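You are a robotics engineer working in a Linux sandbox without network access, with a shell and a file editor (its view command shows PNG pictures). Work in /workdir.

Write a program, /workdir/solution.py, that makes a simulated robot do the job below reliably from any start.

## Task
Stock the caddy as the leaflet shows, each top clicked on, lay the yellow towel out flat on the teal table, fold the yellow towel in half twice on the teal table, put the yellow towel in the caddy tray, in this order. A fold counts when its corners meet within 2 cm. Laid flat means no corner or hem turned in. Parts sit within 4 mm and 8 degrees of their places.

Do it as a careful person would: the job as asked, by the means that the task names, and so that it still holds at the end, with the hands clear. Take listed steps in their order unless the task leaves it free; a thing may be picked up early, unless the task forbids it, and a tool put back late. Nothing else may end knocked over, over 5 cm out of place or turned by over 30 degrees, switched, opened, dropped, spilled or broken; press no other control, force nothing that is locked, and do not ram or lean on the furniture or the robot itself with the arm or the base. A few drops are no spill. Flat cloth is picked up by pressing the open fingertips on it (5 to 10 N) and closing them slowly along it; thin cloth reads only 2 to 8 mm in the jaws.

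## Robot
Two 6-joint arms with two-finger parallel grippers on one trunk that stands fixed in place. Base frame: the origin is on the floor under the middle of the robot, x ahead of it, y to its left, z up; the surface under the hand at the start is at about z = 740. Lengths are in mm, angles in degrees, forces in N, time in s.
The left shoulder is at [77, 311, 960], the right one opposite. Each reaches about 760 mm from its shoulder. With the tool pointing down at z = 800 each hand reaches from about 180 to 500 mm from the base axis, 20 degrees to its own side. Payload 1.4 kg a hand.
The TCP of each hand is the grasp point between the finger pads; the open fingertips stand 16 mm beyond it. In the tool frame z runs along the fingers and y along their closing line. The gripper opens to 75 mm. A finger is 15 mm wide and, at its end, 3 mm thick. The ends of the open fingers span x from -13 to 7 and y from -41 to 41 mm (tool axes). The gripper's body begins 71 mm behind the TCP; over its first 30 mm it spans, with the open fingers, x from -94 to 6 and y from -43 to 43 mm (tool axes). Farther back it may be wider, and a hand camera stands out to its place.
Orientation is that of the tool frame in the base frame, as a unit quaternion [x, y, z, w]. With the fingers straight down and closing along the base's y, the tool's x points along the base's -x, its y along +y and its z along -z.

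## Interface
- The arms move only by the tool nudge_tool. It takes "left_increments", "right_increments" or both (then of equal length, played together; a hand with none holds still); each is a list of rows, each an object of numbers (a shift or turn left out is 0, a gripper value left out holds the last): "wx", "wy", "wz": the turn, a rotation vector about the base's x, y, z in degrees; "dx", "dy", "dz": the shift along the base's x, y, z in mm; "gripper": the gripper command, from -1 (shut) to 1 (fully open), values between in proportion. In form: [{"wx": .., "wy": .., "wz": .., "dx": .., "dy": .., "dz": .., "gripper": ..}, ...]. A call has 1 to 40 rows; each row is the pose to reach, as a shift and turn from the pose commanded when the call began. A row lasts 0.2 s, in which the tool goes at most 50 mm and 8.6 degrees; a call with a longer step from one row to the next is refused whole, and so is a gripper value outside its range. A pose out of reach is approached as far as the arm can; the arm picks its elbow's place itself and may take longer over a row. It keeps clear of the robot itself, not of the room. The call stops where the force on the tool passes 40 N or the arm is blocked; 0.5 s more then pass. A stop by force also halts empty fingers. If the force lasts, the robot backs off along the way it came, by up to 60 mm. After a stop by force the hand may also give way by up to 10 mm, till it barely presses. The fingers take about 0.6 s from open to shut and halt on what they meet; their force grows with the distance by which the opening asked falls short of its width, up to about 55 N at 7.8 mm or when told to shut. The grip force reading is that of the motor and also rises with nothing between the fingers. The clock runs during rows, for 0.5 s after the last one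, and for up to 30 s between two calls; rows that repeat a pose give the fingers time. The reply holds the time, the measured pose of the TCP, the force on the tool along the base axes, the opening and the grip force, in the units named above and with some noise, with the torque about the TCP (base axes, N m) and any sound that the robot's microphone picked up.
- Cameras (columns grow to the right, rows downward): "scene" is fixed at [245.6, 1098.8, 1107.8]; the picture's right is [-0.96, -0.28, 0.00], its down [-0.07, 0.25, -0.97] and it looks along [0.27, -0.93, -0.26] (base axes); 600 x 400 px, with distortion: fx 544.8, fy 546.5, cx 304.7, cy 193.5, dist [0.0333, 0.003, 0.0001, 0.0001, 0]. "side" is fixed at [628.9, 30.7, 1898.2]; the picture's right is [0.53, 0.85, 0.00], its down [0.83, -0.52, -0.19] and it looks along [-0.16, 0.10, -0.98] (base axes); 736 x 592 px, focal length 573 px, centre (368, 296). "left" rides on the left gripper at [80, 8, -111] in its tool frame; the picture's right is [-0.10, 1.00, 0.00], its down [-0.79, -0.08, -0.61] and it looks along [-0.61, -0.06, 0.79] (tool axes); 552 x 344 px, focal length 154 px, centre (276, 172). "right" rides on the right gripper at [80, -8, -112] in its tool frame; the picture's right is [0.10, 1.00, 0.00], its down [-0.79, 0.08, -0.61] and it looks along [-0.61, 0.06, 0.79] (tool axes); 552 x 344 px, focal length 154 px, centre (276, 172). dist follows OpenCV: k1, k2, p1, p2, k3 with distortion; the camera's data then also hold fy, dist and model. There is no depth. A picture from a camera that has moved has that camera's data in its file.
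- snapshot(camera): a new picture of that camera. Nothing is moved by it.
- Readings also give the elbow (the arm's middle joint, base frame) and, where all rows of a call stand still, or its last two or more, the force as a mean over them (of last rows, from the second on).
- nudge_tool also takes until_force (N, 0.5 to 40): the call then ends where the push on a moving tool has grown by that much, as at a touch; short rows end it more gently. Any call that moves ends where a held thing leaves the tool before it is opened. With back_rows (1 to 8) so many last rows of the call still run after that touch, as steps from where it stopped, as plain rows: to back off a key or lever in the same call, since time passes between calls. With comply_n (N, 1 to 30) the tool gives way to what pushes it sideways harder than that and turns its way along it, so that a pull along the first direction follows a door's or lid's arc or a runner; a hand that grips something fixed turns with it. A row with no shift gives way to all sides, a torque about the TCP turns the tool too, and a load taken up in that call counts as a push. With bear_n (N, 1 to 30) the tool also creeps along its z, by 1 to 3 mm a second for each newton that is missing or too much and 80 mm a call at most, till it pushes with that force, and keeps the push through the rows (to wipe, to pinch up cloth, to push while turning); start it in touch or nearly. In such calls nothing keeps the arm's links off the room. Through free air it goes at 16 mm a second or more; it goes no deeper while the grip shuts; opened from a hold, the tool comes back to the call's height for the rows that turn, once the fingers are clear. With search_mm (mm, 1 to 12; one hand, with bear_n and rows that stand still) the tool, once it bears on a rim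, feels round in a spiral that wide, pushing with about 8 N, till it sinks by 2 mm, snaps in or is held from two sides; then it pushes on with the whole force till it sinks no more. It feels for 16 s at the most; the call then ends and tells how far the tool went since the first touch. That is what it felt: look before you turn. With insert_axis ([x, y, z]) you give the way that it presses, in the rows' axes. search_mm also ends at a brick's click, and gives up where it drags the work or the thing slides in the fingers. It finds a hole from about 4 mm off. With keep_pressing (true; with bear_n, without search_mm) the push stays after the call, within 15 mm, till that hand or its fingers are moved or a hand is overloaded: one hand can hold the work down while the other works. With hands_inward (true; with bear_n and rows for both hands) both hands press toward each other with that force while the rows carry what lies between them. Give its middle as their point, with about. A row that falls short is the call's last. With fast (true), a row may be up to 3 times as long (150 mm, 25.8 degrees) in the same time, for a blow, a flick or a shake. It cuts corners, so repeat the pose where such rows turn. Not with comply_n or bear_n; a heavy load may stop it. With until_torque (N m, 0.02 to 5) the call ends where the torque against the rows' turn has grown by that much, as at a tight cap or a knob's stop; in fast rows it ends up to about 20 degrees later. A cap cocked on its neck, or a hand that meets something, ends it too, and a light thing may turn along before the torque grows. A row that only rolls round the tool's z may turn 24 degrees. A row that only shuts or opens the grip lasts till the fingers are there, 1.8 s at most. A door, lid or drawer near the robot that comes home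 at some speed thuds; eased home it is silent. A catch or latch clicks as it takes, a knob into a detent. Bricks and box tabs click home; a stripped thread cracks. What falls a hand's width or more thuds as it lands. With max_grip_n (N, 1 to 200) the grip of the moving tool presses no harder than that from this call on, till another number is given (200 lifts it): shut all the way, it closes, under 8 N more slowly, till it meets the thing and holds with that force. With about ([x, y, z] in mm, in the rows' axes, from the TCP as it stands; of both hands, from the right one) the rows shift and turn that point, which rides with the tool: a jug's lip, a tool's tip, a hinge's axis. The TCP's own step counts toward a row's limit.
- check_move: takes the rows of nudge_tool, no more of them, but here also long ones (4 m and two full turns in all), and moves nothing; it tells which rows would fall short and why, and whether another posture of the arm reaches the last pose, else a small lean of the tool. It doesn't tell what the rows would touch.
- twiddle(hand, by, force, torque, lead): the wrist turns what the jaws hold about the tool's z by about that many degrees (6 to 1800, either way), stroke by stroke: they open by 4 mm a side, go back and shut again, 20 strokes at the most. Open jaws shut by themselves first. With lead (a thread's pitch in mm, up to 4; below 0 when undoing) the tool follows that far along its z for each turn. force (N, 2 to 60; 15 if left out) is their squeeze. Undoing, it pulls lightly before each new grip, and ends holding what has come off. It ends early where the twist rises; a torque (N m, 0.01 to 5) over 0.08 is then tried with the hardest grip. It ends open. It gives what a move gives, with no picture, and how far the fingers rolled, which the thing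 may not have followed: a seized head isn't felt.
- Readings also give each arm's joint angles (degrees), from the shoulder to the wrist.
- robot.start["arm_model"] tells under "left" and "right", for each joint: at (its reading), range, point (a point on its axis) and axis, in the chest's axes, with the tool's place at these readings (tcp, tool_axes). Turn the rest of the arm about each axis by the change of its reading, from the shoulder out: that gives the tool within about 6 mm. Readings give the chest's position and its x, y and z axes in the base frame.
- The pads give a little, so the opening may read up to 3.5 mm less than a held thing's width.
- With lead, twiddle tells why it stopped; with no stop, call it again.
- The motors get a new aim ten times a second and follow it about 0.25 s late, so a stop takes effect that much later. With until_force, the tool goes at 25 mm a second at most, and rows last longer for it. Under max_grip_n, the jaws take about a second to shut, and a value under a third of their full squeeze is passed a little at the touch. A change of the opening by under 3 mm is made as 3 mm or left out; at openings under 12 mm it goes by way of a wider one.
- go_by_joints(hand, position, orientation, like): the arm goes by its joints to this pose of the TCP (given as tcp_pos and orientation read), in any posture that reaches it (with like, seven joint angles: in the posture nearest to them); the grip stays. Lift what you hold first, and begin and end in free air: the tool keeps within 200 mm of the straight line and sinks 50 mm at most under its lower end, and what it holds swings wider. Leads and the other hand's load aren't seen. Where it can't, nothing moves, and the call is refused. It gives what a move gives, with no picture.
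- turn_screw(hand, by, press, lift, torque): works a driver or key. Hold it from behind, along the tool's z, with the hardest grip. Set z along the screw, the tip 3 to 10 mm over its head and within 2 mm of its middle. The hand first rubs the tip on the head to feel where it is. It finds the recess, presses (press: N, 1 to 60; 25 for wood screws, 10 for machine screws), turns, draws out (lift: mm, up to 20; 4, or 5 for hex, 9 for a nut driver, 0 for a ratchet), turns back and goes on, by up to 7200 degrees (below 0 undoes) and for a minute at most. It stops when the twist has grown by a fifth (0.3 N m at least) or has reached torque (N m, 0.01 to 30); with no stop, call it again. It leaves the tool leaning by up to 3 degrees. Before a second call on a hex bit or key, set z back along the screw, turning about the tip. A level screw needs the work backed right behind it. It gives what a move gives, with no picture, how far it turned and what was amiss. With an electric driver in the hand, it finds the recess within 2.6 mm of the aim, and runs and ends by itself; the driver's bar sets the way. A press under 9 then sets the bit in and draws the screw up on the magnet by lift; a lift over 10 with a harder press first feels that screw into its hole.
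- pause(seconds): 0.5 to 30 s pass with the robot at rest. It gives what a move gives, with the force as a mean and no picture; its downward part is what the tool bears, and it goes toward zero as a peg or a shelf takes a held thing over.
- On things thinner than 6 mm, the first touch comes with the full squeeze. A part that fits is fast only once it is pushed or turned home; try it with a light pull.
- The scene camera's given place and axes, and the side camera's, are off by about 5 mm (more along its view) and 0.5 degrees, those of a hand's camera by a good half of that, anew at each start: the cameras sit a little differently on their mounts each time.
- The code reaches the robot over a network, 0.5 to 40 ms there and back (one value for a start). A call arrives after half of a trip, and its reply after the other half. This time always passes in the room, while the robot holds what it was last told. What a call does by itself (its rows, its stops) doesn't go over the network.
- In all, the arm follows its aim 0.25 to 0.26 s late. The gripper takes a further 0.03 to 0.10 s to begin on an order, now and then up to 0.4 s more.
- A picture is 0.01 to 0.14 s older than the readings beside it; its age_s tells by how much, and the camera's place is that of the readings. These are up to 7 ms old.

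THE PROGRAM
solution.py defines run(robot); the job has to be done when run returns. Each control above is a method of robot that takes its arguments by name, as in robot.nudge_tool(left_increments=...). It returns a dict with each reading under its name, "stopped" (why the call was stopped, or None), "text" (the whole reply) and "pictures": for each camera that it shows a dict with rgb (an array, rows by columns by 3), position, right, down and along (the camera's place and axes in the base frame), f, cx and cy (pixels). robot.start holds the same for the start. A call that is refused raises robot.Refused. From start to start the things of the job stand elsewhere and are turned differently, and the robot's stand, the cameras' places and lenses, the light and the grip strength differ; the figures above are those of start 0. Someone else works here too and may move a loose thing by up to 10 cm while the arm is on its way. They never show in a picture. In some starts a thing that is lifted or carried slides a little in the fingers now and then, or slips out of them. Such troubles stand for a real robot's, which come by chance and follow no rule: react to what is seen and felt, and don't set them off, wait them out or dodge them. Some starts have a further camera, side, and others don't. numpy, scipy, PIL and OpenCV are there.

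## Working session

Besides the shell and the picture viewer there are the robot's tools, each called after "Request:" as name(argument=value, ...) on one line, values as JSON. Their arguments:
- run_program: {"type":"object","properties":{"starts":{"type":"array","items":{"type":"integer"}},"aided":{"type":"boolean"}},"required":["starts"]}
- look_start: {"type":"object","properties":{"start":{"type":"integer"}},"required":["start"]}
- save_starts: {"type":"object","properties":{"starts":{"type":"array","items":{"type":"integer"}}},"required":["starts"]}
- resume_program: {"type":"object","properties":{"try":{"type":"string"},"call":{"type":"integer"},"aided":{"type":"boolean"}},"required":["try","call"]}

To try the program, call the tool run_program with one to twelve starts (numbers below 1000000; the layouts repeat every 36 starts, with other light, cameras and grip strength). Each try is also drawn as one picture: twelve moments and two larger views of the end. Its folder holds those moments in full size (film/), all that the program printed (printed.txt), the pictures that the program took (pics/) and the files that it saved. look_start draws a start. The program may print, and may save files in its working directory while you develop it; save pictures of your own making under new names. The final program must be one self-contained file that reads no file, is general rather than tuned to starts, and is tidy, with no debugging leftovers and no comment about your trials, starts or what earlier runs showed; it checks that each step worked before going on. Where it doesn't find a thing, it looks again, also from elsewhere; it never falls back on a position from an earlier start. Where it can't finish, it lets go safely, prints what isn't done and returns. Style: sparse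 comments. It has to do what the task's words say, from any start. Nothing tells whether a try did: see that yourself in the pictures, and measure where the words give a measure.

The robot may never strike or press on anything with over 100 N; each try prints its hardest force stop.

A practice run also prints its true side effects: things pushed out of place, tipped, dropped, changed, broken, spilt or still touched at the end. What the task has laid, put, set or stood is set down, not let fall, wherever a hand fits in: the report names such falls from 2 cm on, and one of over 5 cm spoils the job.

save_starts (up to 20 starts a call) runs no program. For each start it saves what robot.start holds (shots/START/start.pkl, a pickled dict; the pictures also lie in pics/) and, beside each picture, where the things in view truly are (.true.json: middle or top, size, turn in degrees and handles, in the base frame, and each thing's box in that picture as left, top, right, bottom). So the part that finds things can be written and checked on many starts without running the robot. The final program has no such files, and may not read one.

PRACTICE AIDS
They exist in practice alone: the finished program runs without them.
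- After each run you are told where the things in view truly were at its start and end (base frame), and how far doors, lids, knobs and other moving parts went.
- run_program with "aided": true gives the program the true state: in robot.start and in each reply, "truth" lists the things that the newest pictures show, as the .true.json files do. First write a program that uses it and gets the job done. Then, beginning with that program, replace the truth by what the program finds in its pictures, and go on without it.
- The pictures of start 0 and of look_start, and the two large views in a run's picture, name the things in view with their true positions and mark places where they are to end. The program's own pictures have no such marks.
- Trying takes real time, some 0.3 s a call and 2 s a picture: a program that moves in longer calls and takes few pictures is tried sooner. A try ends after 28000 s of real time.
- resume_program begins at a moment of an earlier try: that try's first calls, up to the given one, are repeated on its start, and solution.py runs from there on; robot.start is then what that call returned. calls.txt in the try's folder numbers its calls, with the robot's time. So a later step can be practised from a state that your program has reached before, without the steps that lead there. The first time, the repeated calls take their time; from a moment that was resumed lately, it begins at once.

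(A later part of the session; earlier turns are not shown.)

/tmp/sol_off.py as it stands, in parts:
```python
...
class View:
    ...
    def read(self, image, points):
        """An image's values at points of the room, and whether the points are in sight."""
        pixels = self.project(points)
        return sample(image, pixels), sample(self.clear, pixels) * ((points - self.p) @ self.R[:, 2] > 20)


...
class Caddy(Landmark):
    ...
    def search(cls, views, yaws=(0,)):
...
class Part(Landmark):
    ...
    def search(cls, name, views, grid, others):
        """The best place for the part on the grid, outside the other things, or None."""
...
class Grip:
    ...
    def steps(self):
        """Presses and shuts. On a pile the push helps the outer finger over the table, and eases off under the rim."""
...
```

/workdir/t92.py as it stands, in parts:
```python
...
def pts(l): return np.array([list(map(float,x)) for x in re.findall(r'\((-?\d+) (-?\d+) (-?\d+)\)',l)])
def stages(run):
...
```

```bash
cd /workdir && diff runs/040_start326/solution.py runs/042_start397/solution.py | cut -c1-170 | head -230
```

```text
765,766c765,768
<             (values, seen), rays = view.read(blur(np.dstack([view.shade(self.side[0]), view.shade(self.top[0])]), 1), points), view.p - points
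<             area = seen * np.maximum((rays * (self.normals @ frames)).sum(2), 0) / norm(rays, axis=2) ** 3 * (caddy.gap(points) > 0)
---
>             shades = blur(np.dstack([view.shade(self.side[0]), view.shade(self.top[0])]), 1)
>             (values, seen), rays = view.read(shades, points), view.p - points
>             facing = np.maximum((rays * (self.normals @ frames)).sum(2), 0)
>             area = seen * facing / norm(rays, axis=2) ** 3 * (caddy.gap(points) > 0)
775c777,778
<     "applicator": Kind([[(24, 0), (24, 25), (23, 28.3)], [(6.5, 28.3), (6.5, 38)]], ("grey", 22, 29), ("orange", 10), 17, 10, (0, 20)),
---
>     "applicator": Kind([[(24, 0), (24, 25), (23, 28.3)], [(6.5, 28.3), (6.5, 38)]],
>                        ("grey", 22, 29), ("orange", 10), 17, 10, (0, 20)),
912c915,916
<             part, agreed = cls(name, foot, foot[2] - TABLE, bearing(axis), np.degrees(np.arccos(axis[2]))), (hits / shown)[best[0]]
---
>             part = cls(name, foot, foot[2] - TABLE, bearing(axis), np.degrees(np.arccos(axis[2])))
>             agreed = (hits / shown)[best[0]]
959c963
<         return hits / max(count, 10) - 0.005 * moved @ firmness @ moved, origin, axes, moved
---
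>         return hits / max(count, 10) - 0.005 * moved @ firmness @ moved, origin, axes
966,967c970,971
<         matched, self.origin, self.axes, moved = max(fits, key=lambda fit: fit[0])
<         note("SLID", self.name, matched, moved * [1, 1, 1, 57.3])  #dev
---
>         matched, self.origin, self.axes = max(fits, key=lambda fit: fit[0])
>         note("SLID", self.name, matched)  #dev
1007c1011
<         white, teal = (grid.average(views, lambda view: view.shade(name), 0, 0.05)[0] for name in ("white", "teal"))
---
>         card = grid.average(views, lambda view: view.shade("white") + view.shade("grey") - view.teal, 0, 0.05)[0]
1011,1013c1015,1017
<             score = (mean_under(white - teal, (x > 0) & (x < 30) & (beyond < 0))
<                      + mean_under(teal - white, (x < 0) & (x > -25) & (beyond < 0))
<                      + 0.3 * mean_under(teal - white, (x > 0) & (x < 60) & (beyond > 0) & (beyond < 25)))
---
>             score = (2 * mean_under(card, (x > 0) & (x < 30) & (beyond < 0))
>                      - mean_under(card, (x < 0) & (x > -25) & (beyond < 0))
>                      - 0.3 * mean_under(card, (x > 0) & (x < 60) & (beyond > 0) & (beyond < 25)))
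1016c1020
<         return cls(xy, np.radians(yaw)) if score > 0.6 else None
---
>         return cls(xy, np.radians(yaw)) if score > 1.35 else None
1198c1202,1203
<             rows = {arm.side + "_increments": [self.row(arm, *item) for item in chunk[1:41]] for arm, chunk in chunks.items()}
---
>             rows = {arm.side + "_increments": [self.row(arm, *item) for item in chunk[1:41]]
>                     for arm, chunk in chunks.items()}
1786c1791,1792
<             fit = np.linalg.solve(J.T @ (J * trust[:, None]) + np.diag([1e-6, 600 * (trust.sum() + 2)]), J.T @ (trust * values))
---
>             firmness = np.diag([1e-6, 600 * (trust.sum() + 2)])
>             fit = np.linalg.solve(J.T @ (J * trust[:, None]) + firmness, J.T @ (trust * values))
1878,1879c1884,1885
<             found.append(Corner(meet if norm(meet - points[index]) < 7 else points[index], (onward, back),
<                                 (first, second), norm(meet - points[index]), index))
---
>             xy = meet if norm(meet - points[index]) < 7 else points[index]
>             found.append(Corner(xy, (onward, back), (first, second), index))
1904c1910
<     """A corner of the outline, with its two edges, how far they run straight and how much it is rounded off."""
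---
>     """A corner of the outline, with its two edges and how far they run straight."""
1906,1907c1912,1913
<     def __init__(self, xy, edges, lengths=(0, 0), blunt=0.0, index=0):
<         self.xy, self.edges, self.lengths, self.blunt, self.index = xy, edges, lengths, blunt, index
---
>     def __init__(self, xy, edges, lengths=(0, 0), index=0):
>         self.xy, self.edges, self.lengths, self.index = xy, edges, lengths, index
1973c1979
<         steps = [Step(*self.pose(), pace=4), Step(*self.pose(), force=push * UP, rows=3), Step(*self.pose(), force=push * UP, rows=2)]
---
>         steps = [Step(*self.pose(), pace=4)] + [Step(*self.pose(), force=push * UP, rows=rows) for rows in (3, 2)]
2104c2110,2111
<         self.rig.move({arm: [Step(*grip.pose(0, 0), 0.0, rows=2), Step(*grip.pose(14, 0), pace=7)] for arm, grip in grips.items()})
---
>         self.rig.move({arm: [Step(*grip.pose(0, 0), 0.0, rows=2), Step(*grip.pose(14, 0), pace=7)]
>                        for arm, grip in grips.items()})
2182c2189,2190
<         arm.move(Step(opened, R, opening, rows=3), Step(opened, R), Step(out, R, pace=6), Step(out + 60 * UP, R, pace=15), rest=0)
---
>         arm.move(Step(opened, R, opening, rows=3), Step(opened, R), Step(out, R, pace=6),
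>                  Step(out + 60 * UP, R, pace=15), rest=0)
2206,2207c2214,2215
<     STOWING = [(55, -55, 270, 5, 15), (55, -74, 195, 5, 15), (15, -78, 160, 5, 10), (-35, -78, 125, 5, 5), (-48, -61, 103, 12, 0),
<                (-48, -18, 85, 25, -5), (-48, 22, 55, 37, -5), (-48, 45, 24, 39, -5)]
---
>     STOWING = [(55, -55, 270, 5, 15), (55, -74, 195, 5, 15), (15, -78, 160, 5, 10), (-35, -78, 125, 5, 5),
>                (-48, -61, 103, 12, 0), (-48, -18, 85, 25, -5), (-48, 22, 55, 37, -5), (-48, 45, 24, 39, -5)]
2211c2219
<         self.folds, self.tries = 0, 0
---
>         self.folds, self.tries, self.restarts = 0, 0, 0
2216,2217c2224
<         for count in range(45):
<             if count > 15: break  #dev
---
>         for _ in range(60):
2236c2243
<         elif self.folds and self.tries < 6 and self.is_folded(1):
---
>         elif self.folds and self.tries < 6 and self.is_folded(1) and self.shape.measure()[2] < 20:
2257,2258c2264,2265
<         quad, sides, stray = self.shape.measure()
<         note("flat?", sides, "stray", stray, "area", self.shape.area / Shape.SIDE ** 2, quad and np.array([c.angle for c in quad]))  #dev
---
>         _, sides, stray = self.shape.measure()
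>         note("flat?", sides, "stray", stray, "area", self.shape.area / Shape.SIDE ** 2, _ and np.array([c.angle for c in _]))  #dev
2395c2402,2403
<         if good and self.steer(places(stations[:1]), 22, 3) and self.steer(places(stations[1:] + [((end, y), span, 7, 1)]), 20):
---
>         stations.append(((end, y), span, 7, 1))
>         if good and self.steer(places(stations[:1]), 22, 3) and self.steer(places(stations[1:]), 20):
2418c2426,2427
<             options.append((min(self.room(poses[4:] + [(poses[-1][0] + np.r_[25 * way, -7], poses[-1][1])]), 22), share, poses))
---
>             beyond = poses[-1][0] + np.r_[25 * way, -7], poses[-1][1]
>             options.append((min(self.room(poses[4:] + [beyond]), 22), share, poses))
2456c2465,2466
<             arches = {arm: self.turn_over(arm, grips[arm], goal + gap * away + [0, 7]) for arm, goal, gap in zip(grips, near, short)}
---
>             arches = {arm: self.turn_over(arm, grips[arm], goal + gap * away)
>                       for arm, goal, gap in zip(grips, near + [(0, 6), (0, 10)], short)}
2463c2473
<             lack = 2 * (np.where(np.isnan(crease), crease[::-1], crease) + dragged) + [8, 3]
---
>             lack = 2 * (np.where(np.isnan(crease), crease[::-1], crease) + dragged) + [8, 7]
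2467c2477
<             if -7 < lack.min() and lack.max() < 12:
---
>             if -6 < lack.min() and lack.max() < 12:
2469c2479
<             first = 4 if lack.min() > -7 else 0
---
>             first = 4 if lack.min() > -6 else 0
2471c2481,2482
<             back = {arm: poses[first:6][::-1] + [grips[arm].pose(14, 0)] * (first == 0) for arm, (poses, _) in arches.items()}
---
>             back = {arm: poses[first:6][::-1] + [grips[arm].pose(14, 0)] * (first == 0)
>                     for arm, (poses, _) in arches.items()}
2489c2500
<         right, left = self.ends(self.shape)
---
>         left = self.ends(self.shape)[1]
2495c2506
<         note("aside", left.xy, shift, bearing(right.inward))  #dev
---
>         note("aside", left.xy, shift)  #dev
2498c2509,2510
<             if self.carry({self.right: [tip_pose(grip.anchor + t * shift, 12, grip.attitude(14 + 16 * t)) for t in (0.3, 0.6, 1)]}, 18):
---
>             poses = [tip_pose(grip.anchor + t * shift, 12, grip.attitude(14 + 16 * t)) for t in (0.3, 0.6, 1)]
>             if self.carry({self.right: poses}, 18):
2519c2531
<         way, path = self.arch(grip.anchor - 29 * grip.corner.inward, grip.anchor, goal + [1, 3], 13)
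---
>         way, path = self.arch(grip.anchor - 29 * grip.corner.inward, grip.anchor, goal + [2, 5], 13)
2546c2558,2559
<             poses.append(max(options, key=lambda pose: min(self.left.model.bend(*pose), 45) + 4 * min(self.room([pose], 12), 12)))
---
>             merits = [min(self.left.model.bend(*pose), 45) + 4 * min(self.room([pose], 12), 12) for pose in options]
>             poses.append(options[np.argmax(merits)])
2554c2567,2568
<         Returns whether it was lifted; it isn't where the jaws' width tells that they missed the lowest layer.
---
>         The jaws' width tells where they miss the lowest layer (it is gripped anew) or lose it on the way
>         (it goes back onto the table, to be folded anew). Returns whether it may be in the tray.
2579a2594,2598
>         if arm.width < self.FOUR_LAYERS - 0.15 and self.restarts < 2:
>             self.folds, self.restarts = 0, self.restarts + 1
>             self.carry({arm: lift[:2:-1]}, 20)
>             self.spill(arm, grip)
>             return False
2749,2753c2768
<     for arm in grips: keep(tag.replace(' ', '') + '_' + arm.side, arm.snap().rgb)
<     try: keep(tag.replace(' ', '') + '_scene', h.rig.call('snapshot', camera='scene')['pictures']['scene']['rgb']) if tag in ('taut', 'over', 'carried') else None
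<     except Exception: pass
<     c, t = _towel(h)
<     note(tag, [(arm.side, arm.width, (h.tip(arm) - [0, 0, TABLE]).round()) for arm in grips], '' if c is None else _flat(c))
---
>     note(tag, [(arm.side, arm.width, (h.tip(arm) - [0, 0, TABLE]).round()) for arm in grips])
```

```bash
cd /workdir && for r in runs/040_start3{26,28,36,40,51} runs/042_start{397,402,415,417,431}; do echo $r; awk '/checkpoint stow/{n=NR} {a[NR]=$0} END{for(i=n;i<=NR;i++)print a[i]}' $r/notes.txt | grep -a "take left\|shut\|taken\|carried\|in tray\|] end" | cut -c1-150; done; tail -qn 16 runs/042_start417/calls.txt | tr '\n' ';'; for r in runs/042_*; do echo $r $(tail -1 $r/notes.txt | cut -c1-20) $(grep -a "stowed" $r/notes.txt | tail -1 | cut -c1-20); done; ls -l --time-style=full-iso runs/042_start410/ | tail -3; ls -ld --time-style=full-iso runs/042_start410/solution.py runs/04[12]*/film.png
```

```text
runs/040_start326
[341 584s 1571r] take left yaw 2 tilt 10 al 1.00 bite 55 [ 342.9 -143. ] moved [ 0.2 -0.4] angle 178 true 2 at [-23.3  -2.1  16. ]
[343 592s 1602r] shut [(11.0, array([ 3.2, -1.8,  5.3]), np.float64(5.6))]
[345 594s 1614r] taken [('left', 11.0, array([ 347., -200.,   13.]))] (327 -179 8) (326 -178 52) (331 -172 28) (328 -177 16)
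[349 603s 1674r] carried [('left', 10.4, array([420., 133., 265.]))] (396 154 267) (394 130 306) (401 148 291) (401 152 275)
[351 610s 1725r] in tray [('left', 10.2, array([317., 235.,  23.]))] (286 253 14) (297 258 66) (299 263 41) (292 257 27)
[356 618s 1751r] end (282 262 11) (285 265 32) (291 273 22) (285 272 14) open 0.23 top 53.00 area 0.27 SPREAD 14.21
runs/040_start328
[328 525s 1597r] take left yaw -5 tilt 10 al 1.00 bite 55 [ 361.2 -124.7] moved [1.3 3. ] angle 178 true 0 at [-27.4  -1.2  22. ]
[330 533s 1629r] shut [(10.8, array([ 3.6, -0. ,  6.4]), np.float64(4.6))]
[332 534s 1641r] taken [('left', 10.5, array([ 360., -176.,   14.]))] (343 -146 27) (335 -151 47) (338 -158 8) (342 -153 15)
[337 546s 1716r] carried [('left', 10.2, array([517., 284., 266.]))] (491 296 286) (482 280 298) (495 298 262) (498 298 271)
[339 553s 1770r] in tray [('left', 10.0, array([419., 387.,  24.]))] (399 414 42) (395 410 64) (390 403 20) (397 408 29)
[344 562s 1800r] end (396 430 21) (387 420 28) (387 417 11) (393 429 15) open 0.24 top 47.00 area 0.27 SPREAD 15.81
runs/040_start336
[325 526s 1461r] take left yaw 3 tilt 10 al 1.00 bite 55 [ 345.3 -134.4] moved [1.5 2.5] angle 178 true 2 at [-23.8  -4.7  19. ]
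[327 533s 1487r] shut [(10.8, array([ 3.1, -1.3,  5.4]), np.float64(5.7))]
[329 535s 1502r] taken [('left', 10.8, array([ 352., -186.,   11.]))] (330 -175 8) (329 -169 49) (335 -161 25) (331 -166 11)
[334 546s 1562r] carried [('left', 10.4, array([420., 184., 266.]))] (398 196 266) (395 176 306) (402 198 293) (399 201 275)
[336 553s 1602r] in tray [('left', 10.2, array([318., 286.,  23.]))] (287 297 18) (297 306 64) (302 313 39) (292 306 24)
[341 561s 1630r] end (286 317 11) (284 313 33) (294 326 21) (287 322 16) open 0.22 top 53.00 area 0.26 SPREAD 16.40
runs/040_start340
[313 521s 1456r] take left yaw 3 tilt 10 al 1.00 bite 55 [ 321.8 -136.3] moved [ 2. -4.] angle 178 true 1 at [-24.   -6.2  14. ]
[315 528s 1486r] shut [(11.0, array([ 3.4, -1.4,  4.2]), np.float64(3.3))]
[317 530s 1503r] taken [('left', 11.0, array([ 330., -197.,   13.]))] (305 -179 54) (306 -173 30) (307 -183 21) (301 -184 10)
[322 540s 1589r] carried [('left', 10.1, array([374., 230., 266.]))] (346 225 308) (351 243 289) (352 241 275) (348 247 267)
[324 547s 1642r] in tray [('left', 9.9, array([270., 333.,  22.]))] (249 358 65) (248 358 37) (246 353 26) (241 354 17)
[329 555s 1666r] end (235 368 32) (241 374 17) (245 373 12) (236 363 11) open 0.24 top 49.00 area 0.27 SPREAD 13.45
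runs/040_start351
[325 556s 1612r] take left yaw 0 tilt 10 al 1.00 bite 55 [ 337.4 -136.6] moved [ 2.2 -1.7] angle 177 true 2 at [-28.1  -3.4  24. ]
[327 564s 1650r] shut [(10.8, array([ 5.2, -0.1,  6.6]), np.float64(4.6))]
[329 566s 1664r] taken [('left', 10.8, array([ 343., -194.,   14.]))] (324 -177 9) (324 -170 56) (322 -164 33) (324 -163 20)
[334 577s 1746r] carried [('left', 10.3, array([522., 338., 268.]))] (505 354 268) (493 331 309) (494 350 294) (498 359 284)
[336 584s 1790r] in tray [('left', 10.0, array([423., 437.,  25.]))] (404 455 21) (409 460 69) (401 463 47) (403 466 23)
[341 593s 1819r] end (399 469 11) (394 472 32) (397 481 23) (393 479 17) open 0.23 top 51.00 area 0.27 SPREAD 12.17
runs/042_start397
[248 427s 987r] take left yaw 5 tilt 10 al 1.00 bite 55 [ 329.4 -133.1] moved [ 0.8 -4.4] angle 178 true 1 at [-25.7  -3.   16. ]
[250 434s 1031r] shut [(10.9, array([4.3, 0.6, 4.6]), np.float64(5.3))]
[251 436s 1044r] taken [('left', 10.9, array([ 338., -191.,   12.]))]
[254 446s 1099r] carried [('left', 10.4, array([375., 288., 266.]))]
[255 454s 1131r] in tray [('left', 10.1, array([275., 390.,  24.]))]
[260 461s 1150r] end (245 428 29) (251 437 20) (252 438 13) (249 428 11) open 0.24 top 45.00 area 0.26 SPREAD 12.21
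runs/042_start402
[265 442s 1097r] take left yaw 6 tilt 10 al 1.00 bite 55 [ 315.3 -154.5] moved [2.  4.6] angle 177 true 0 at [-22.5 -10.5  26. ]
[267 450s 1124r] shut [(10.8, array([ 2.8, -0.4,  4.2]), np.float64(4.7))]
[268 452s 1133r] taken [('left', 10.8, array([ 325., -204.,   12.]))]
[271 462s 1182r] carried [('left', 10.1, array([433., 230., 266.]))]
[272 469s 1220r] in tray [('left', 9.8, array([333., 336.,  22.]))]
[277 477s 1240r] end (304 373 32) (310 377 19) (309 377 13) (299 367 11) open 0.24 top 45.00 area 0.27 SPREAD 14.87
runs/042_start415
[308 548s 1303r] take left yaw 8 tilt 10 al 1.00 bite 55 [ 326.1 -153.3] moved [0.5 6.1] angle 178 true 1 at [-24.6  -4.   11. ]
[310 556s 1326r] shut [(11.4, array([ 3.5, -1.1,  5. ]), np.float64(4.9))]
[311 557s 1333r] taken [('left', 11.4, array([ 338., -201.,   12.]))]
[315 571s 1397r] carried [('left', 9.9, array([480., 289., 265.]))]
[316 578s 1428r] in tray [('left', 9.6, array([381., 387.,  25.]))]
[321 587s 1453r] end (347 423 13) (355 428 15) (340 414 32) (350 413 11) open 0.24 top 45.00 area 0.26 SPREAD 20.52
runs/042_start417
[261 427s 1042r] take left yaw 6 tilt 10 al 1.00 bite 55 [ 318.9 -140.2] moved [ 3.7 -2.4] angle 177 true 1 at [-19.8  -3.6  19. ]
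[263 434s 1082r] shut [(10.7, array([ 1.6, -3.9,  6.8]), np.float64(5.3))]
[264 436s 1095r] taken [('left', 10.7, array([ 329., -199.,   12.]))]
[267 447s 1160r] carried [('left', 10.0, array([470., 284., 267.]))]
[268 454s 1189r] in tray [('left', 9.9, array([368., 385.,  24.]))]
[273 463s 1209r] end (332 420 15) (347 428 19) (332 411 30) (340 417 11) open 0.24 top 47.00 area 0.27 SPREAD 22.67
runs/042_start431
[289 517s 1216r] take left yaw 0 tilt 10 al 1.00 bite 55 [ 335.4 -127.5] moved [2.9 2.5] angle 178 true 1 at [-23.2  -1.4  17. ]
[291 525s 1240r] shut [(10.3, array([ 6.5, -2.7,  9. ]), np.float64(5.1))]
[292 527s 1248r] taken [('left', 10.3, array([ 343., -181.,   15.]))]
[296 540s 1304r] carried [('left', 9.7, array([474., 336., 268.]))]
[297 547s 1335r] in tray [('left', 9.5, array([375., 435.,  24.]))]
[302 556s 1359r] end (340 466 28) (354 481 18) (350 477 14) (344 467 11) open 0.24 top 45.00 area 0.27 SPREAD 20.52
259 421.9 s nudge_tool;260 426.6 s nudge_tool;261 426.6 s snapshot;262 428.7 s nudge_tool;263 434.0 s nudge_tool;264 435.5 s nudge_tool;265 444.5 s nudge_tool;266 447.4 s nudge_tool;267 447.4 s snapshot;268 454.4 s nudge_tool;269 458.1 s nudge_tool;270 460.9 s nudge_tool;271 460.9 s snapshot;272 463.1 s nudge_tool;273 463.1 s snapshot;274 465.1 s nudge_tool;runs/042_start397 [-85. 83.1]] [260 461s 1150r] sto
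runs/042_start402 [-85. 79.9]] [277 477s 1240r] sto
runs/042_start404 [-85. 80.]] [422 796s 2060r] sto
runs/042_start405 [-73. 82.9]] [284 524s 1247r] sto
runs/042_start407 [-82. 82.9]] [286 494s 1303r] sto
runs/042_start410 [-82. 80.]] [505 1027s 2896r] st
runs/042_start415 [-82. 79.9]] [321 587s 1453r] sto
runs/042_start417 [-79. 77.]] [273 463s 1209r] sto
runs/042_start420 [-78.9 77. ]] [266 477s 1212r] sto
runs/042_start422 [-81.9 82.9]] [284 532s 1307r] sto
runs/042_start425 [-79. 80.]] [257 448s 1177r] sto
runs/042_start431 [-82.1 83. ]] [302 556s 1359r] sto
-rw-r--r-- 1 agent agent  3799784 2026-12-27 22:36:47.273682976 +0000 views_0478.pkl
-rw-r--r-- 1 agent agent  1520198 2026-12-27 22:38:07.521686361 +0000 views_0489.pkl
-rw-r--r-- 1 agent agent  1520198 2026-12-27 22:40:32.057692457 +0000 views_0505.pkl
-rw-r--r-- 1 agent agent 1614677 1970-01-01 00:00:00.000000000 +0000 runs/041_start360/film.png
-rw-r--r-- 1 agent agent 1609179 1970-01-01 00:00:00.000000000 +0000 runs/041_start363/film.png
-rw-r--r-- 1 agent agent 1746245 1970-01-01 00:00:00.000000000 +0000 runs/041_start365/film.png
-rw-r--r-- 1 agent agent 1562194 1970-01-01 00:00:00.000000000 +0000 runs/041_start367/film.png
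-rw-r--r-- 1 agent agent 1599622 1970-01-01 00:00:00.000000000 +0000 runs/041_start370/film.png
-rw-r--r-- 1 agent agent 1713889 1970-01-01 00:00:00.000000000 +0000 runs/041_start373/film.png
-rw-r--r-- 1 agent agent 1488235 1970-01-01 00:00:00.000000000 +0000 runs/041_start377/film.png
-rw-r--r-- 1 agent agent 1554009 1970-01-01 00:00:00.000000000 +0000 runs/041_start380/film.png
-rw-r--r-- 1 agent agent 1577450 1970-01-01 00:00:00.000000000 +0000 runs/041_start383/film.png
-rw-r--r-- 1 agent agent 1536318 1970-01-01 00:00:00.000000000 +0000 runs/041_start388/film.png
-rw-r--r-- 1 agent agent 1562584 1970-01-01 00:00:00.000000000 +0000 runs/041_start391/film.png
-rw-r--r-- 1 agent agent 1647398 1970-01-01 00:00:00.000000000 +0000 runs/041_start394/film.png
-rw-r--r-- 1 agent agent 1531186 1970-01-01 00:00:00.000000000 +0000 runs/042_start397/film.png
-rw-r--r-- 1 agent agent 1576178 1970-01-01 00:00:00.000000000 +0000 runs/042_start402/film.png
-rw-r--r-- 1 agent agent 1599847 1970-01-01 00:00:00.000000000 +0000 runs/042_start404/film.png
-rw-r--r-- 1 agent agent 1579007 1970-01-01 00:00:00.000000000 +0000 runs/042_start405/film.png
-rw-r--r-- 1 agent agent 1547067 1970-01-01 00:00:00.000000000 +0000 runs/042_start407/film.png
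-rw-r--r-- 1 agent agent 1616524 1970-01-01 00:00:00.000000000 +0000 runs/042_start410/film.png
-rw-r--r-- 1 agent agent  139668 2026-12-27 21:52:15.312923207 +0000 runs/042_start410/solution.py
-rw-r--r-- 1 agent agent 1523404 1970-01-01 00:00:00.000000000 +0000 runs/042_start415/film.png
-rw-r--r-- 1 agent agent 1496390 1970-01-01 00:00:00.000000000 +0000 runs/042_start417/film.png
-rw-r--r-- 1 agent agent 1659387 1970-01-01 00:00:00.000000000 +0000 runs/042_start420/film.png
-rw-r--r-- 1 agent agent 1685580 1970-01-01 00:00:00.000000000 +0000 runs/042_start422/film.png
-rw-r--r-- 1 agent agent 1662842 1970-01-01 00:00:00.000000000 +0000 runs/042_start425/film.png
-rw-r--r-- 1 agent agent 1616882 1970-01-01 00:00:00.000000000 +0000 runs/042_start431/film.png
```

```bash
cd /workdir && cat > t98.py <<'EOF'
import glob,re,numpy as np
from t92 import stages
np.set_printoptions(precision=2,suppress=True,linewidth=220)
R=[];names='yaw tilt cx cy lift_dy qTSx qTSy qTBx qTBy w0 w1 wx dev'.split()
for run in sorted(glob.glob('runs/03[67]*')+glob.glob('runs/04[02]*')):
    o=stages(run)
    if not o or 'end' not in o or 'quarter' not in o: continue
    t=open(run+'/notes.txt').read(); t=t[t.rindex('checkpoint stow'):]
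    m=re.search(r'take left yaw (-?\d+) tilt (-?\d+) .*?bite 55 \[ *(\S+) +(\S+) *\] moved \[ *(\S+) +(\S+) *\]',t)
    w0=float(re.search(r'shut \[\(([\d.]+)',t)[1]); c=re.search(r"carried \[\('left', ([\d.]+), array\(\[ *(\S+), +(\S+),",t)
    q,e=o['quarter'],o['end']; d=((e[0]-e[1])-(q[0]-q[1]))[:2]
    gx=float(m[3])+float(m[5])
    R.append([*d,float(m[1]),float(m[2]),float(c[2]),float(c[3]),float(c[3])-float(m[4]),*(q[0]-q[1])[:2],*(q[0]-q[3])[:2],w0,float(c[1]),q[0][2],'042' not in run])
R=np.array(R,float); R=R[R[:,-3]>9.3]
print(len(R))
for k,n in enumerate(names): print('%-8s corr dx %.2f dy %.2f  mean dev %.1f final %.1f'%(n,np.corrcoef(R[:,0],R[:,2+k])[0,1],np.corrcoef(R[:,1],R[:,2+k])[0,1],R[R[:,-1]==1,2+k].mean(),R[R[:,-1]==0,2+k].mean()))
print(R[R[:,-1]==1,:2].mean(0),R[R[:,-1]==0,:2].mean(0))
for cols in([2,14],[7,14],[2,7,14],[2,7,8,14],[2,4,5,7,8,11,14]):
    A=np.c_[R[:,cols],np.ones(len(R))]; x,*_=np.linalg.lstsq(A,R[:,0],rcond=None); r=R[:,0]-A@x
    print([names[c-2] for c in cols],x,'se',np.sqrt(np.diag(np.linalg.inv(A.T@A)))*r.std(),'res',r.std().round(2))
EOF
python3 t98.py; grep -a "flat?\|folded?\|] shape\|carried\|shut\|lay over" runs/042_start404/notes.txt | tail -42 | cut -c1-150
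```

```text
41
yaw      corr dx -0.51 dy 0.17  mean dev 0.2 final 4.5
tilt     corr dx 0.14 dy -0.13  mean dev 10.2 final 10.0
cx       corr dx -0.10 dy -0.03  mean dev 430.7 final 451.3
cy       corr dx -0.14 dy -0.29  mean dev 262.4 final 281.0
lift_dy  corr dx -0.21 dy -0.27  mean dev 397.7 final 422.6
qTSx     corr dx 0.13 dy -0.19  mean dev 0.6 final -1.2
qTSy     corr dx 0.51 dy 0.02  mean dev -7.2 final -10.2
qTBx     corr dx 0.10 dy 0.29  mean dev 4.2 final 5.1
qTBy     corr dx 0.26 dy -0.11  mean dev -3.4 final -4.5
w0       corr dx -0.23 dy 0.05  mean dev 10.8 final 10.9
w1       corr dx -0.06 dy 0.17  mean dev 10.1 final 10.1
wx       corr dx 0.30 dy -0.02  mean dev 25.6 final 23.8
dev      corr dx 0.62 dy 0.14  mean dev 1.0 final 0.0
[-3.62 -1.  ] [-7.67 -1.5 ]
['yaw', 'dev'] [-0.19  3.21 -6.79] se [0.09 0.84 0.74] res 2.2
['qTSx', 'dev'] [ 0.02  4.01 -7.64] se [0.07 0.81 0.68] res 2.33
['yaw', 'qTSx', 'dev'] [-0.2   0.04  3.11 -6.71] se [0.09 0.06 0.85 0.75] res 2.19
['yaw', 'qTSx', 'qTSy', 'dev'] [-0.19 -0.03  0.24  2.55 -4.38] se [0.08 0.06 0.07 0.77 0.96] res 1.94
['yaw', 'cx', 'cy', 'qTSx', 'qTSy', 'w0', 'dev'] [-0.22  0.   -0.01 -0.03  0.22 -0.63  2.31  3.36] se [ 0.08  0.01  0.01  0.06  0.07  0.98  0.79 10.64] res 1.9
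[241 386s 859r] flat? [333.  329.7 334.5 228.5] stray 7.72 area 0.83 [ 92.8  91.6  92.8 109.8]
[247 401s 888r] shut [(4.3, array([2.2, 4.8, 1.7]), np.float64(6.2)), (3.8, array([ 4.4, -3.8,  1.2]), np.float64(8.8))]
[257 424s 953r] shape (602 -233 4) (274 -240 5) (269 89 3) (596 92 4) open 1.00 top 7.00 area 1.00 SPREAD 463.22
[257 424s 953r] flat? [334.7 330.8 329.5 333.9] stray 4.52 area 1.00 [91.  89.6 94.7 94.5]
[263 438s 986r] shut [(6.5, array([3.2, 3.2, 1.4]), np.float64(8.8)), (4.0, array([ 4. , -2.7,  1.4]), np.float64(8.4))]
[267 446s 1045r] lay over [17. 17.] hem [ 5.7 -0.8] crease [ 6.6 17.1] lack [32.7 39.6]
[270 450s 1071r] lay over [-12.4 -15. ] hem [12.3  1.7] crease [-11.2   1.1] lack [10.1 12.7]
[273 455s 1094r] lay over [-21.5 -26.4] hem [16.   2.9] crease [-19.9  -3.9] lack [0.3 4.9]
[277 460s 1106r] shape (253 -223 18) (262 -238 6) (252 87 3) (247 88 22) open 0.50 top 22.00 area 0.51 SPREAD 326.34
[277 460s 1106r] flat? [173.6 332.3 168.5 313.7] stray 20.13 area 0.51 [142.1  93.1  91.   71.2]
[277 460s 1106r] folded? 1 [176.7 339.5] fill 0.938
[282 471s 1133r] shut [(4.6, array([3.7, 1.6, 5. ]), np.float64(10.0)), (4.1, array([ 2.1, -1. ,  4. ]), np.float64(9.4))]
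[292 494s 1206r] shape (457 -249 17) (458 -263 6) (442 65 3) (450 71 21) open 0.52 top 21.00 area 0.52 SPREAD 334.10
[292 494s 1206r] flat? [169.7 330.  170.  330.3] stray 9.99 area 0.52 [ 95.1  88.1  89.7 114.2]
[297 508s 1229r] shut [(4.3, array([0.1, 1.8, 0.9]), np.float64(0.5))]
[313 536s 1302r] shape (308 50 3) (456 -14 3) (446 90 9) (419 -225 10) open 0.38 top 45.00 area 0.38 SPREAD 316.16
[313 536s 1302r] flat? [282.1  88.9 149.2 304.2] stray 55.50 area 0.38 [ 94.1  96.9 109.4  98.8]
[319 549s 1332r] shut [(0.7, array([6.5, 1.2, 4.3]), np.float64(9.4)), (3.6, array([ 3.4, -6.2,  2.2]), np.float64(8.6))]
[332 572s 1371r] shape (308 50 3) (456 -15 3) (450 88 6) (412 -222 14) open 0.38 top 45.00 area 0.38 SPREAD 312.32
[332 572s 1371r] flat? [278.1 112.4 156.4 252.4] stray 37.75 area 0.38 [ 96.1  99.3  92.4 134.8]
[337 583s 1404r] shut [(4.2, array([5.7, 2.2, 5.1]), np.float64(9.4)), (3.6, array([ 1.7, -6.8,  2.2]), np.float64(9.0))]
[349 608s 1497r] shape (553 87 9) (369 129 3) (319 -196 3) (573 -238 19) open 0.84 top 20.00 area 0.85 SPREAD 419.89
[349 608s 1497r] flat? [298.9 327.7 265.9 337.8] stray 7.20 area 0.85 [92.1 90.  94.3 87.2]
[354 622s 1527r] shut [(3.8, array([1. , 4. , 2.6]), np.float64(10.1)), (3.0, array([-3. , -3.7,  2.3]), np.float64(10.7))]
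[364 647s 1609r] shape (605 86 5) (278 85 5) (281 -240 10) (609 -241 3) open 1.00 top 10.00 area 1.00 SPREAD 464.58
[364 647s 1609r] flat? [334.1 334.2 333.2 340.5] stray 5.91 area 1.00 [89.9 93.5 90.9 82.1]
[371 663s 1641r] shut [(3.8, array([2. , 2.5, 1.5]), np.float64(9.2)), (4.6, array([ 1.2, -2.8,  1.6]), np.float64(7.8))]
[375 671s 1678r] lay over [17. 17.] hem [ 0.8 -2.9] crease [-4.7  1.2] lack [0.2 3.6]
[379 677s 1694r] shape (259 87 12) (270 83 3) (282 -242 8) (270 -230 9) open 0.51 top 26.00 area 0.51 SPREAD 329.80
[379 677s 1694r] flat? [173.1 330.8 172.8 315.4] stray 14.42 area 0.51 [124.5  97.1  88.6  92.3]
[379 677s 1694r] folded? 1 [176.7 337.4] fill 0.951
[384 692s 1723r] shut [(7.1, array([ 1.7, -4.5,  3.2]), np.float64(9.8))]
[393 714s 1778r] shape (290 -155 13) (299 -157 3) (341 -481 7) (327 -473 9) open 0.50 top 23.00 area 0.51 SPREAD 329.97
[393 714s 1778r] flat? [169.1 334.1 168.9 322.3] stray 7.76 area 0.51 [110.7  91.8  88.7  97.5]
[393 714s 1778r] folded? 1 [172.4 336.5] fill 0.971
[401 732s 1810r] shut [(7.7, array([ 3.3, -6.1,  3.6]), np.float64(9.5))]
[407 750s 1860r] shape (287 -146 10) (296 -148 3) (303 -152 23) (292 -143 18) open 0.27 top 45.00 area 0.27 SPREAD 17.09
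[407 750s 1860r] flat? [170.2 164.8 174.7 173.9] stray 4.11 area 0.27 [99.9 97.  95.6 98.1]
[407 750s 1860r] folded? 1 [177.  177.2] fill 0.955
[407 750s 1860r] folded? 2 [177.  177.2] fill 0.955
[412 768s 1922r] shut [(10.6, array([ 2. , -3.5,  8.4]), np.float64(6.3))]
[416 780s 1998r] carried [('left', 9.7, array([473., 283., 268.]))]
```

```bash
cd /workdir && grep -a "flat?\|folded?\|] shape\|carried\|shut\|lay over\|aside" runs/042_start410/notes.txt | sed -n '8,62p' | cut -c1-140
```

```text
[172 238s 473r] shape (429 -258 3) (316 -379 14) (473 -351 25) (490 -147 3) open 0.31 top 64.00 area 0.31 SPREAD 290.00
[172 238s 473r] flat? [173.5 239.8 179.3 136.5] stray 50.35 area 0.31 [ 91.9 112.7  87.5  92.6]
[178 252s 502r] shut [(3.8, array([2. , 2. , 3.3]), np.float64(8.7)), (4.3, array([-6.6, -5.1,  2.2]), np.float64(9.6))]
[201 299s 648r] shape (491 -119 3) (265 -325 22) (469 -89 11) (275 127 3) open 0.51 top 29.00 area 0.50 SPREAD 452.11
[201 299s 648r] flat? [0. 0. 0. 0.] stray inf area 0.50 None
[206 309s 672r] shut [(4.6, array([-0.7,  4. ,  4.1]), np.float64(10.4)), (4.1, array([ 4.9, -1.7,  1.2]), np.float64(8.0))]
[219 342s 789r] shape (598 -244 9) (271 -238 3) (286 90 3) (606 78 10) open 1.00 top 10.00 area 0.99 SPREAD 460.52
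[219 342s 789r] flat? [334.2 329.8 329.  334.8] stray 6.55 area 0.99 [91.7 79.  92.2 93.5]
[224 353s 817r] shut [(4.6, array([2.9, 3.3, 0.6]), np.float64(7.8)), (3.2, array([ 4.2, -5.4,  0.5]), np.float64(7.8))]
[228 361s 857r] lay over [17. 17.] hem [ 9.1 -2.4] crease [-9.6 21.1] lack [ 7.1 44.4]
[231 366s 875r] lay over [ 10.6 -15. ] hem [15.5 -2.5] crease [-14.    5.1] lack [10.9 12.2]
[234 371s 893r] lay over [  0.8 -26. ] hem [19.2 -0.8] crease [-18.1  -0.9] lack [10.2  3.5]
[238 376s 908r] shape (253 -220 13) (265 -236 3) (264 86 3) (266 96 13) open 0.51 top 21.00 area 0.51 SPREAD 332.00
[238 376s 908r] flat? [330.8 168.4 306.  172.9] stray 25.40 area 0.51 [ 95.8  85.3  93.1 139.5]
[238 376s 908r] folded? 1 [175.4 338.1] fill 0.947
[243 391s 935r] shut [(4.6, array([-2.9, -0. , -1. ]), np.float64(1.3))]
[250 413s 998r] shape (270 -41 39) (478 70 8) (458 10 8) (414 -219 5) open 0.33 top 47.00 area 0.33 SPREAD 296.00
[250 413s 998r] flat? [297.7 145.1 132.4 223.4] stray 47.86 area 0.33 [ 95.2  98.   98.2 111.3]
[255 424s 1024r] shut [(0.0, array([6.1, 0.3, 5.3]), np.float64(9.2)), (4.1, array([ 2.8, -5.9,  1.8]), np.float64(8.1))]
[260 432s 1050r] shape (271 -41 39) (476 70 11) (453 12 9) (406 -216 6) open 0.33 top 46.00 area 0.33 SPREAD 294.44
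[260 432s 1051r] flat? [295.1 142.1 133.6 216.1] stray 49.36 area 0.33 [ 99.5 104.9  99.5 109.2]
[265 443s 1099r] shut [(4.1, array([8.4, 2. , 5.5]), np.float64(9.6)), (3.8, array([ 1.7, -6.1,  2.1]), np.float64(10.0))]
[270 450s 1127r] shape (271 -40 39) (464 67 13) (450 9 10) (402 -214 4) open 0.32 top 46.00 area 0.32 SPREAD 287.76
[270 450s 1127r] flat? [285.5 132.3 124.3 218.2] stray 51.10 area 0.32 [ 96.6 139.7  97.3 111.9]
[275 463s 1168r] shut [(3.2, array([-0.1, -1. , 12.2]), np.float64(14.5)), (4.1, array([-4.2, -6.1,  3.6]), np.float64(10.1))]
[292 501s 1290r] shape (516 -135 6) (450 153 29) (399 102 8) (303 -203 7) open 0.63 top 38.00 area 0.64 SPREAD 385.16
[292 501s 1290r] flat? [272.6 299.1 156.1 341.6] stray 29.90 area 0.64 [109.9  91.8  94.2  90.4]
[298 516s 1323r] shut [(5.5, array([ 8.3, -2.5,  2. ]), np.float64(8.7)), (2.9, array([ 5.5, -4.3,  1. ]), np.float64(8.8))]
[312 547s 1418r] shape (595 -233 8) (604 90 8) (280 96 11) (272 -231 8) open 0.99 top 11.00 area 0.99 SPREAD 461.81
[312 547s 1418r] flat? [325.9 330.4 330.7 334.3] stray 7.88 area 0.99 [97.  88.2 82.4 93.7]
[318 560s 1446r] shut [(2.9, array([3.1, 3.1, 0.6]), np.float64(8.8)), (2.6, array([ 2.2, -4.8,  0.4]), np.float64(8.6))]
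[322 568s 1487r] lay over [17. 17.] hem [13.9 -1. ] crease [-16.5  10. ] lack [ 2.9 25. ]
[325 572s 1511r] lay over [14.4 -5.5] hem [21.  -0.3] crease [-21.9   0. ] lack [6.3 6.5]
[334 596s 1560r] shape (271 -209 15) (249 102 9) (251 93 6) (274 -230 9) open 0.51 top 16.00 area 0.51 SPREAD 332.94
[334 596s 1560r] flat? [170.2 335.4 172.6 341.1] stray 6.24 area 0.51 [95.1 86.6 88.7 81.6]
[334 596s 1560r] folded? 1 [171.8 342.5] fill 0.961
[339 610s 1591r] shut [(7.0, array([ 0.2, -5. ,  2.6]), np.float64(9.2))]
[340 611s 1600r] aside [329.1 112.5] [  65.9 -260.5]
[348 633s 1654r] shape (340 -457 15) (331 -138 10) (330 -145 6) (342 -472 9) open 0.51 top 20.00 area 0.50 SPREAD 334.18
[348 633s 1654r] flat? [157.  331.2 168.  337.5] stray 6.14 area 0.50 [95.  95.5 89.5 91.9]
[348 633s 1654r] folded? 1 [170.5 338.6] fill 0.964
[356 653s 1690r] shut [(7.5, array([ 0.1, -5. ,  2.4]), np.float64(8.5))]
[367 683s 1772r] shape (333 -134 17) (332 -125 9) (330 -132 5) (335 -131 24) open 0.26 top 31.00 area 0.27 SPREAD 9.06
[367 683s 1772r] flat? [180.3 153.7 181.9 166.8] stray 5.20 area 0.27 [ 90.4 100.   94.8  91.4]
[367 683s 1772r] folded? 1 [168.1 183.5] fill 0.957
[367 683s 1772r] folded? 2 [168.1 183.5] fill 0.957
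[373 701s 1814r] shut [(9.3, array([ 2.2, -1.5,  3.8]), np.float64(5.1))]
[378 712s 1846r] shape (330 -147 17) (331 -139 9) (332 -153 6) (331 -144 24) open 0.26 top 31.00 area 0.25 SPREAD 14.04
[378 712s 1846r] flat? [174.6 160.9 159.1 159.7] stray 10.57 area 0.25 [ 92.9  99.6 114.4  97.7]
[378 712s 1846r] folded? 1 [162.6 179.4] fill 0.959
[378 712s 1846r] folded? 2 [162.6 179.4] fill 0.959
[384 730s 1885r] shut [(10.1, array([ 2.6, -2.2,  5.2]), np.float64(4.8))]
[388 742s 1956r] carried [('left', 9.3, array([469., 283., 268.]))]
[404 774s 2108r] shape (385 125 12) (385 132 7) (298 47 6) (385 124 18) open 0.31 top 31.00 area 0.31 SPREAD 121.63
[404 774s 2108r] flat? [168.3 154.4 159.8 216.6] stray 53.48 area 0.31 [103.  111.3  94.7  87.7]
```

```bash
cd /workdir && cat > t99.py <<'EOF'
import re,glob,sys,numpy as np,os
from t92 import pts
np.set_printoptions(precision=2,suppress=True,linewidth=220)
rows=[];steps=[];first=[]
OFF={'036':(6,8),'037':(8,6),'040':(8,3),'042':(8,7)}
for b in OFF:
  for run in sorted(glob.glob('runs/%s*'%b)):
    L=open(run+'/notes.txt').read().splitlines()
    for i0 in [i for i,l in enumerate(L) if 'fold plans' in l and 'True' in l]:
        flat=[pts(l) for l in L[:i0] if '] shape' in l][-1]
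        c=flat[:,:2]-flat[:,:2].mean(0); order=[int(np.argmax(c@d)) for d in([-1,-1],[1,-1],[1,1],[-1,1])]
        j=next((j for j in range(i0,len(L)) if '] shape' in L[j]),None)
        if j is None: continue
        seg=L[i0:j]; h=pts(L[j])
        if len(h)<4 or not any('] over' in l for l in seg): continue
        h=h[order]
        lo=[[np.array(x.split(),float) for x in re.findall(r'\[([^\]]*)\]',l.split('lay over')[1])] for l in seg if '] lay over' in l]
        s,hem,cr,lack=lo[-1]; raw=lack-OFF[b]
        d=np.array([h[2]-h[3],h[1]-h[0]])
        rows.append(np.r_[d[:,0],raw,s,np.nan_to_num(hem),d[:,1]-{'036':(9,9),'042':(6,10)}.get(b,(7,7))])
        first.append(np.r_[lo[0][3]-OFF[b]-0.7*(lo[0][0]-17)])
        for p,q in zip(lo,lo[1:]): steps.append(np.r_[q[0]-p[0],q[3]-p[3]])
R=np.array(rows); R=R[np.abs(R[:,:2]).max(1)<23]; print(len(R))
def fit(y,cols,n):
    A=np.c_[np.array(cols).T,np.ones(len(y))]; x=np.linalg.lstsq(A,y,rcond=None)[0]; r=y-A@x
    print(n,x,'se',np.sqrt(np.diag(np.linalg.inv(A.T@A)))*r.std(),'res',r.std().round(2))
for k in(0,1):
    fit(R[:,k],[R[:,2+k]],'LR'[k]+' raw')
    fit(R[:,k],[R[:,2+k],R[:,4+k]],'LR'[k]+' raw short')
    fit(R[:,k]-R[:,2+k],[R[:,4+k]],'LR'[k]+' diff: short')
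    fit(R[:,k],[R[:,2+k],R[:,4+k],R[:,6+k],R[:,3-k]],'LR'[k]+' raw short hem other')
    fit(R[:,8+k],[R[:,4+k],R[:,5-k],R[:,2+k],R[:,3-k]],'LR'[k]+' y: short other raw other')
S=np.array(steps)
for k in(0,1): fit(S[:,2+k],[S[:,k],S[:,1-k]],'gain '+'LR'[k])
print('first raw at 17',np.percentile(first,[10,25,50,75,90],axis=0).T)
EOF
python3 t99.py
```

```text
50
L raw [0.5  2.56] se [0.18 0.95] res 5.6
L raw short [ 0.48 -0.13  2.96] se [0.16 0.05 0.9 ] res 5.26
L diff: short [-0.12  4.47] se [0.06 0.84] res 5.76
L raw short hem other [ 0.43 -0.1  -0.05  0.45  4.01] se [0.15 0.05 0.11 0.14 1.27] res 4.78
L y: short other raw other [ 0.11 -0.04 -0.1  -0.07 -5.39] se [0.04 0.04 0.13 0.12 0.73] res 4.12
R raw [ 0.74 -1.87] se [0.14 0.77] res 5.09
R raw short [ 0.69  0.13 -2.1 ] se [0.13 0.04 0.7 ] res 4.6
R diff: short [ 0.12 -1.51] se [0.04 0.69] res 4.85
R raw short hem other [ 0.62  0.14  0.3   0.35 -1.66] se [0.12 0.04 0.11 0.13 0.72] res 4.08
R y: short other raw other [-0.1   0.09 -0.02 -0.14  3.11] se [0.04 0.05 0.13 0.14 0.76] res 4.33
gain L [1.16 0.08 8.16] se [0.06 0.07 1.37] res 6.13
gain R [ 1.06 -0.14  2.95] se [0.05 0.05 1.11] res 4.99
first raw at 17 [[-12.46  -5.17   0.3   16.9   28.04]
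 [ -7.86  -0.63   5.55  24.62  29.85]]
```

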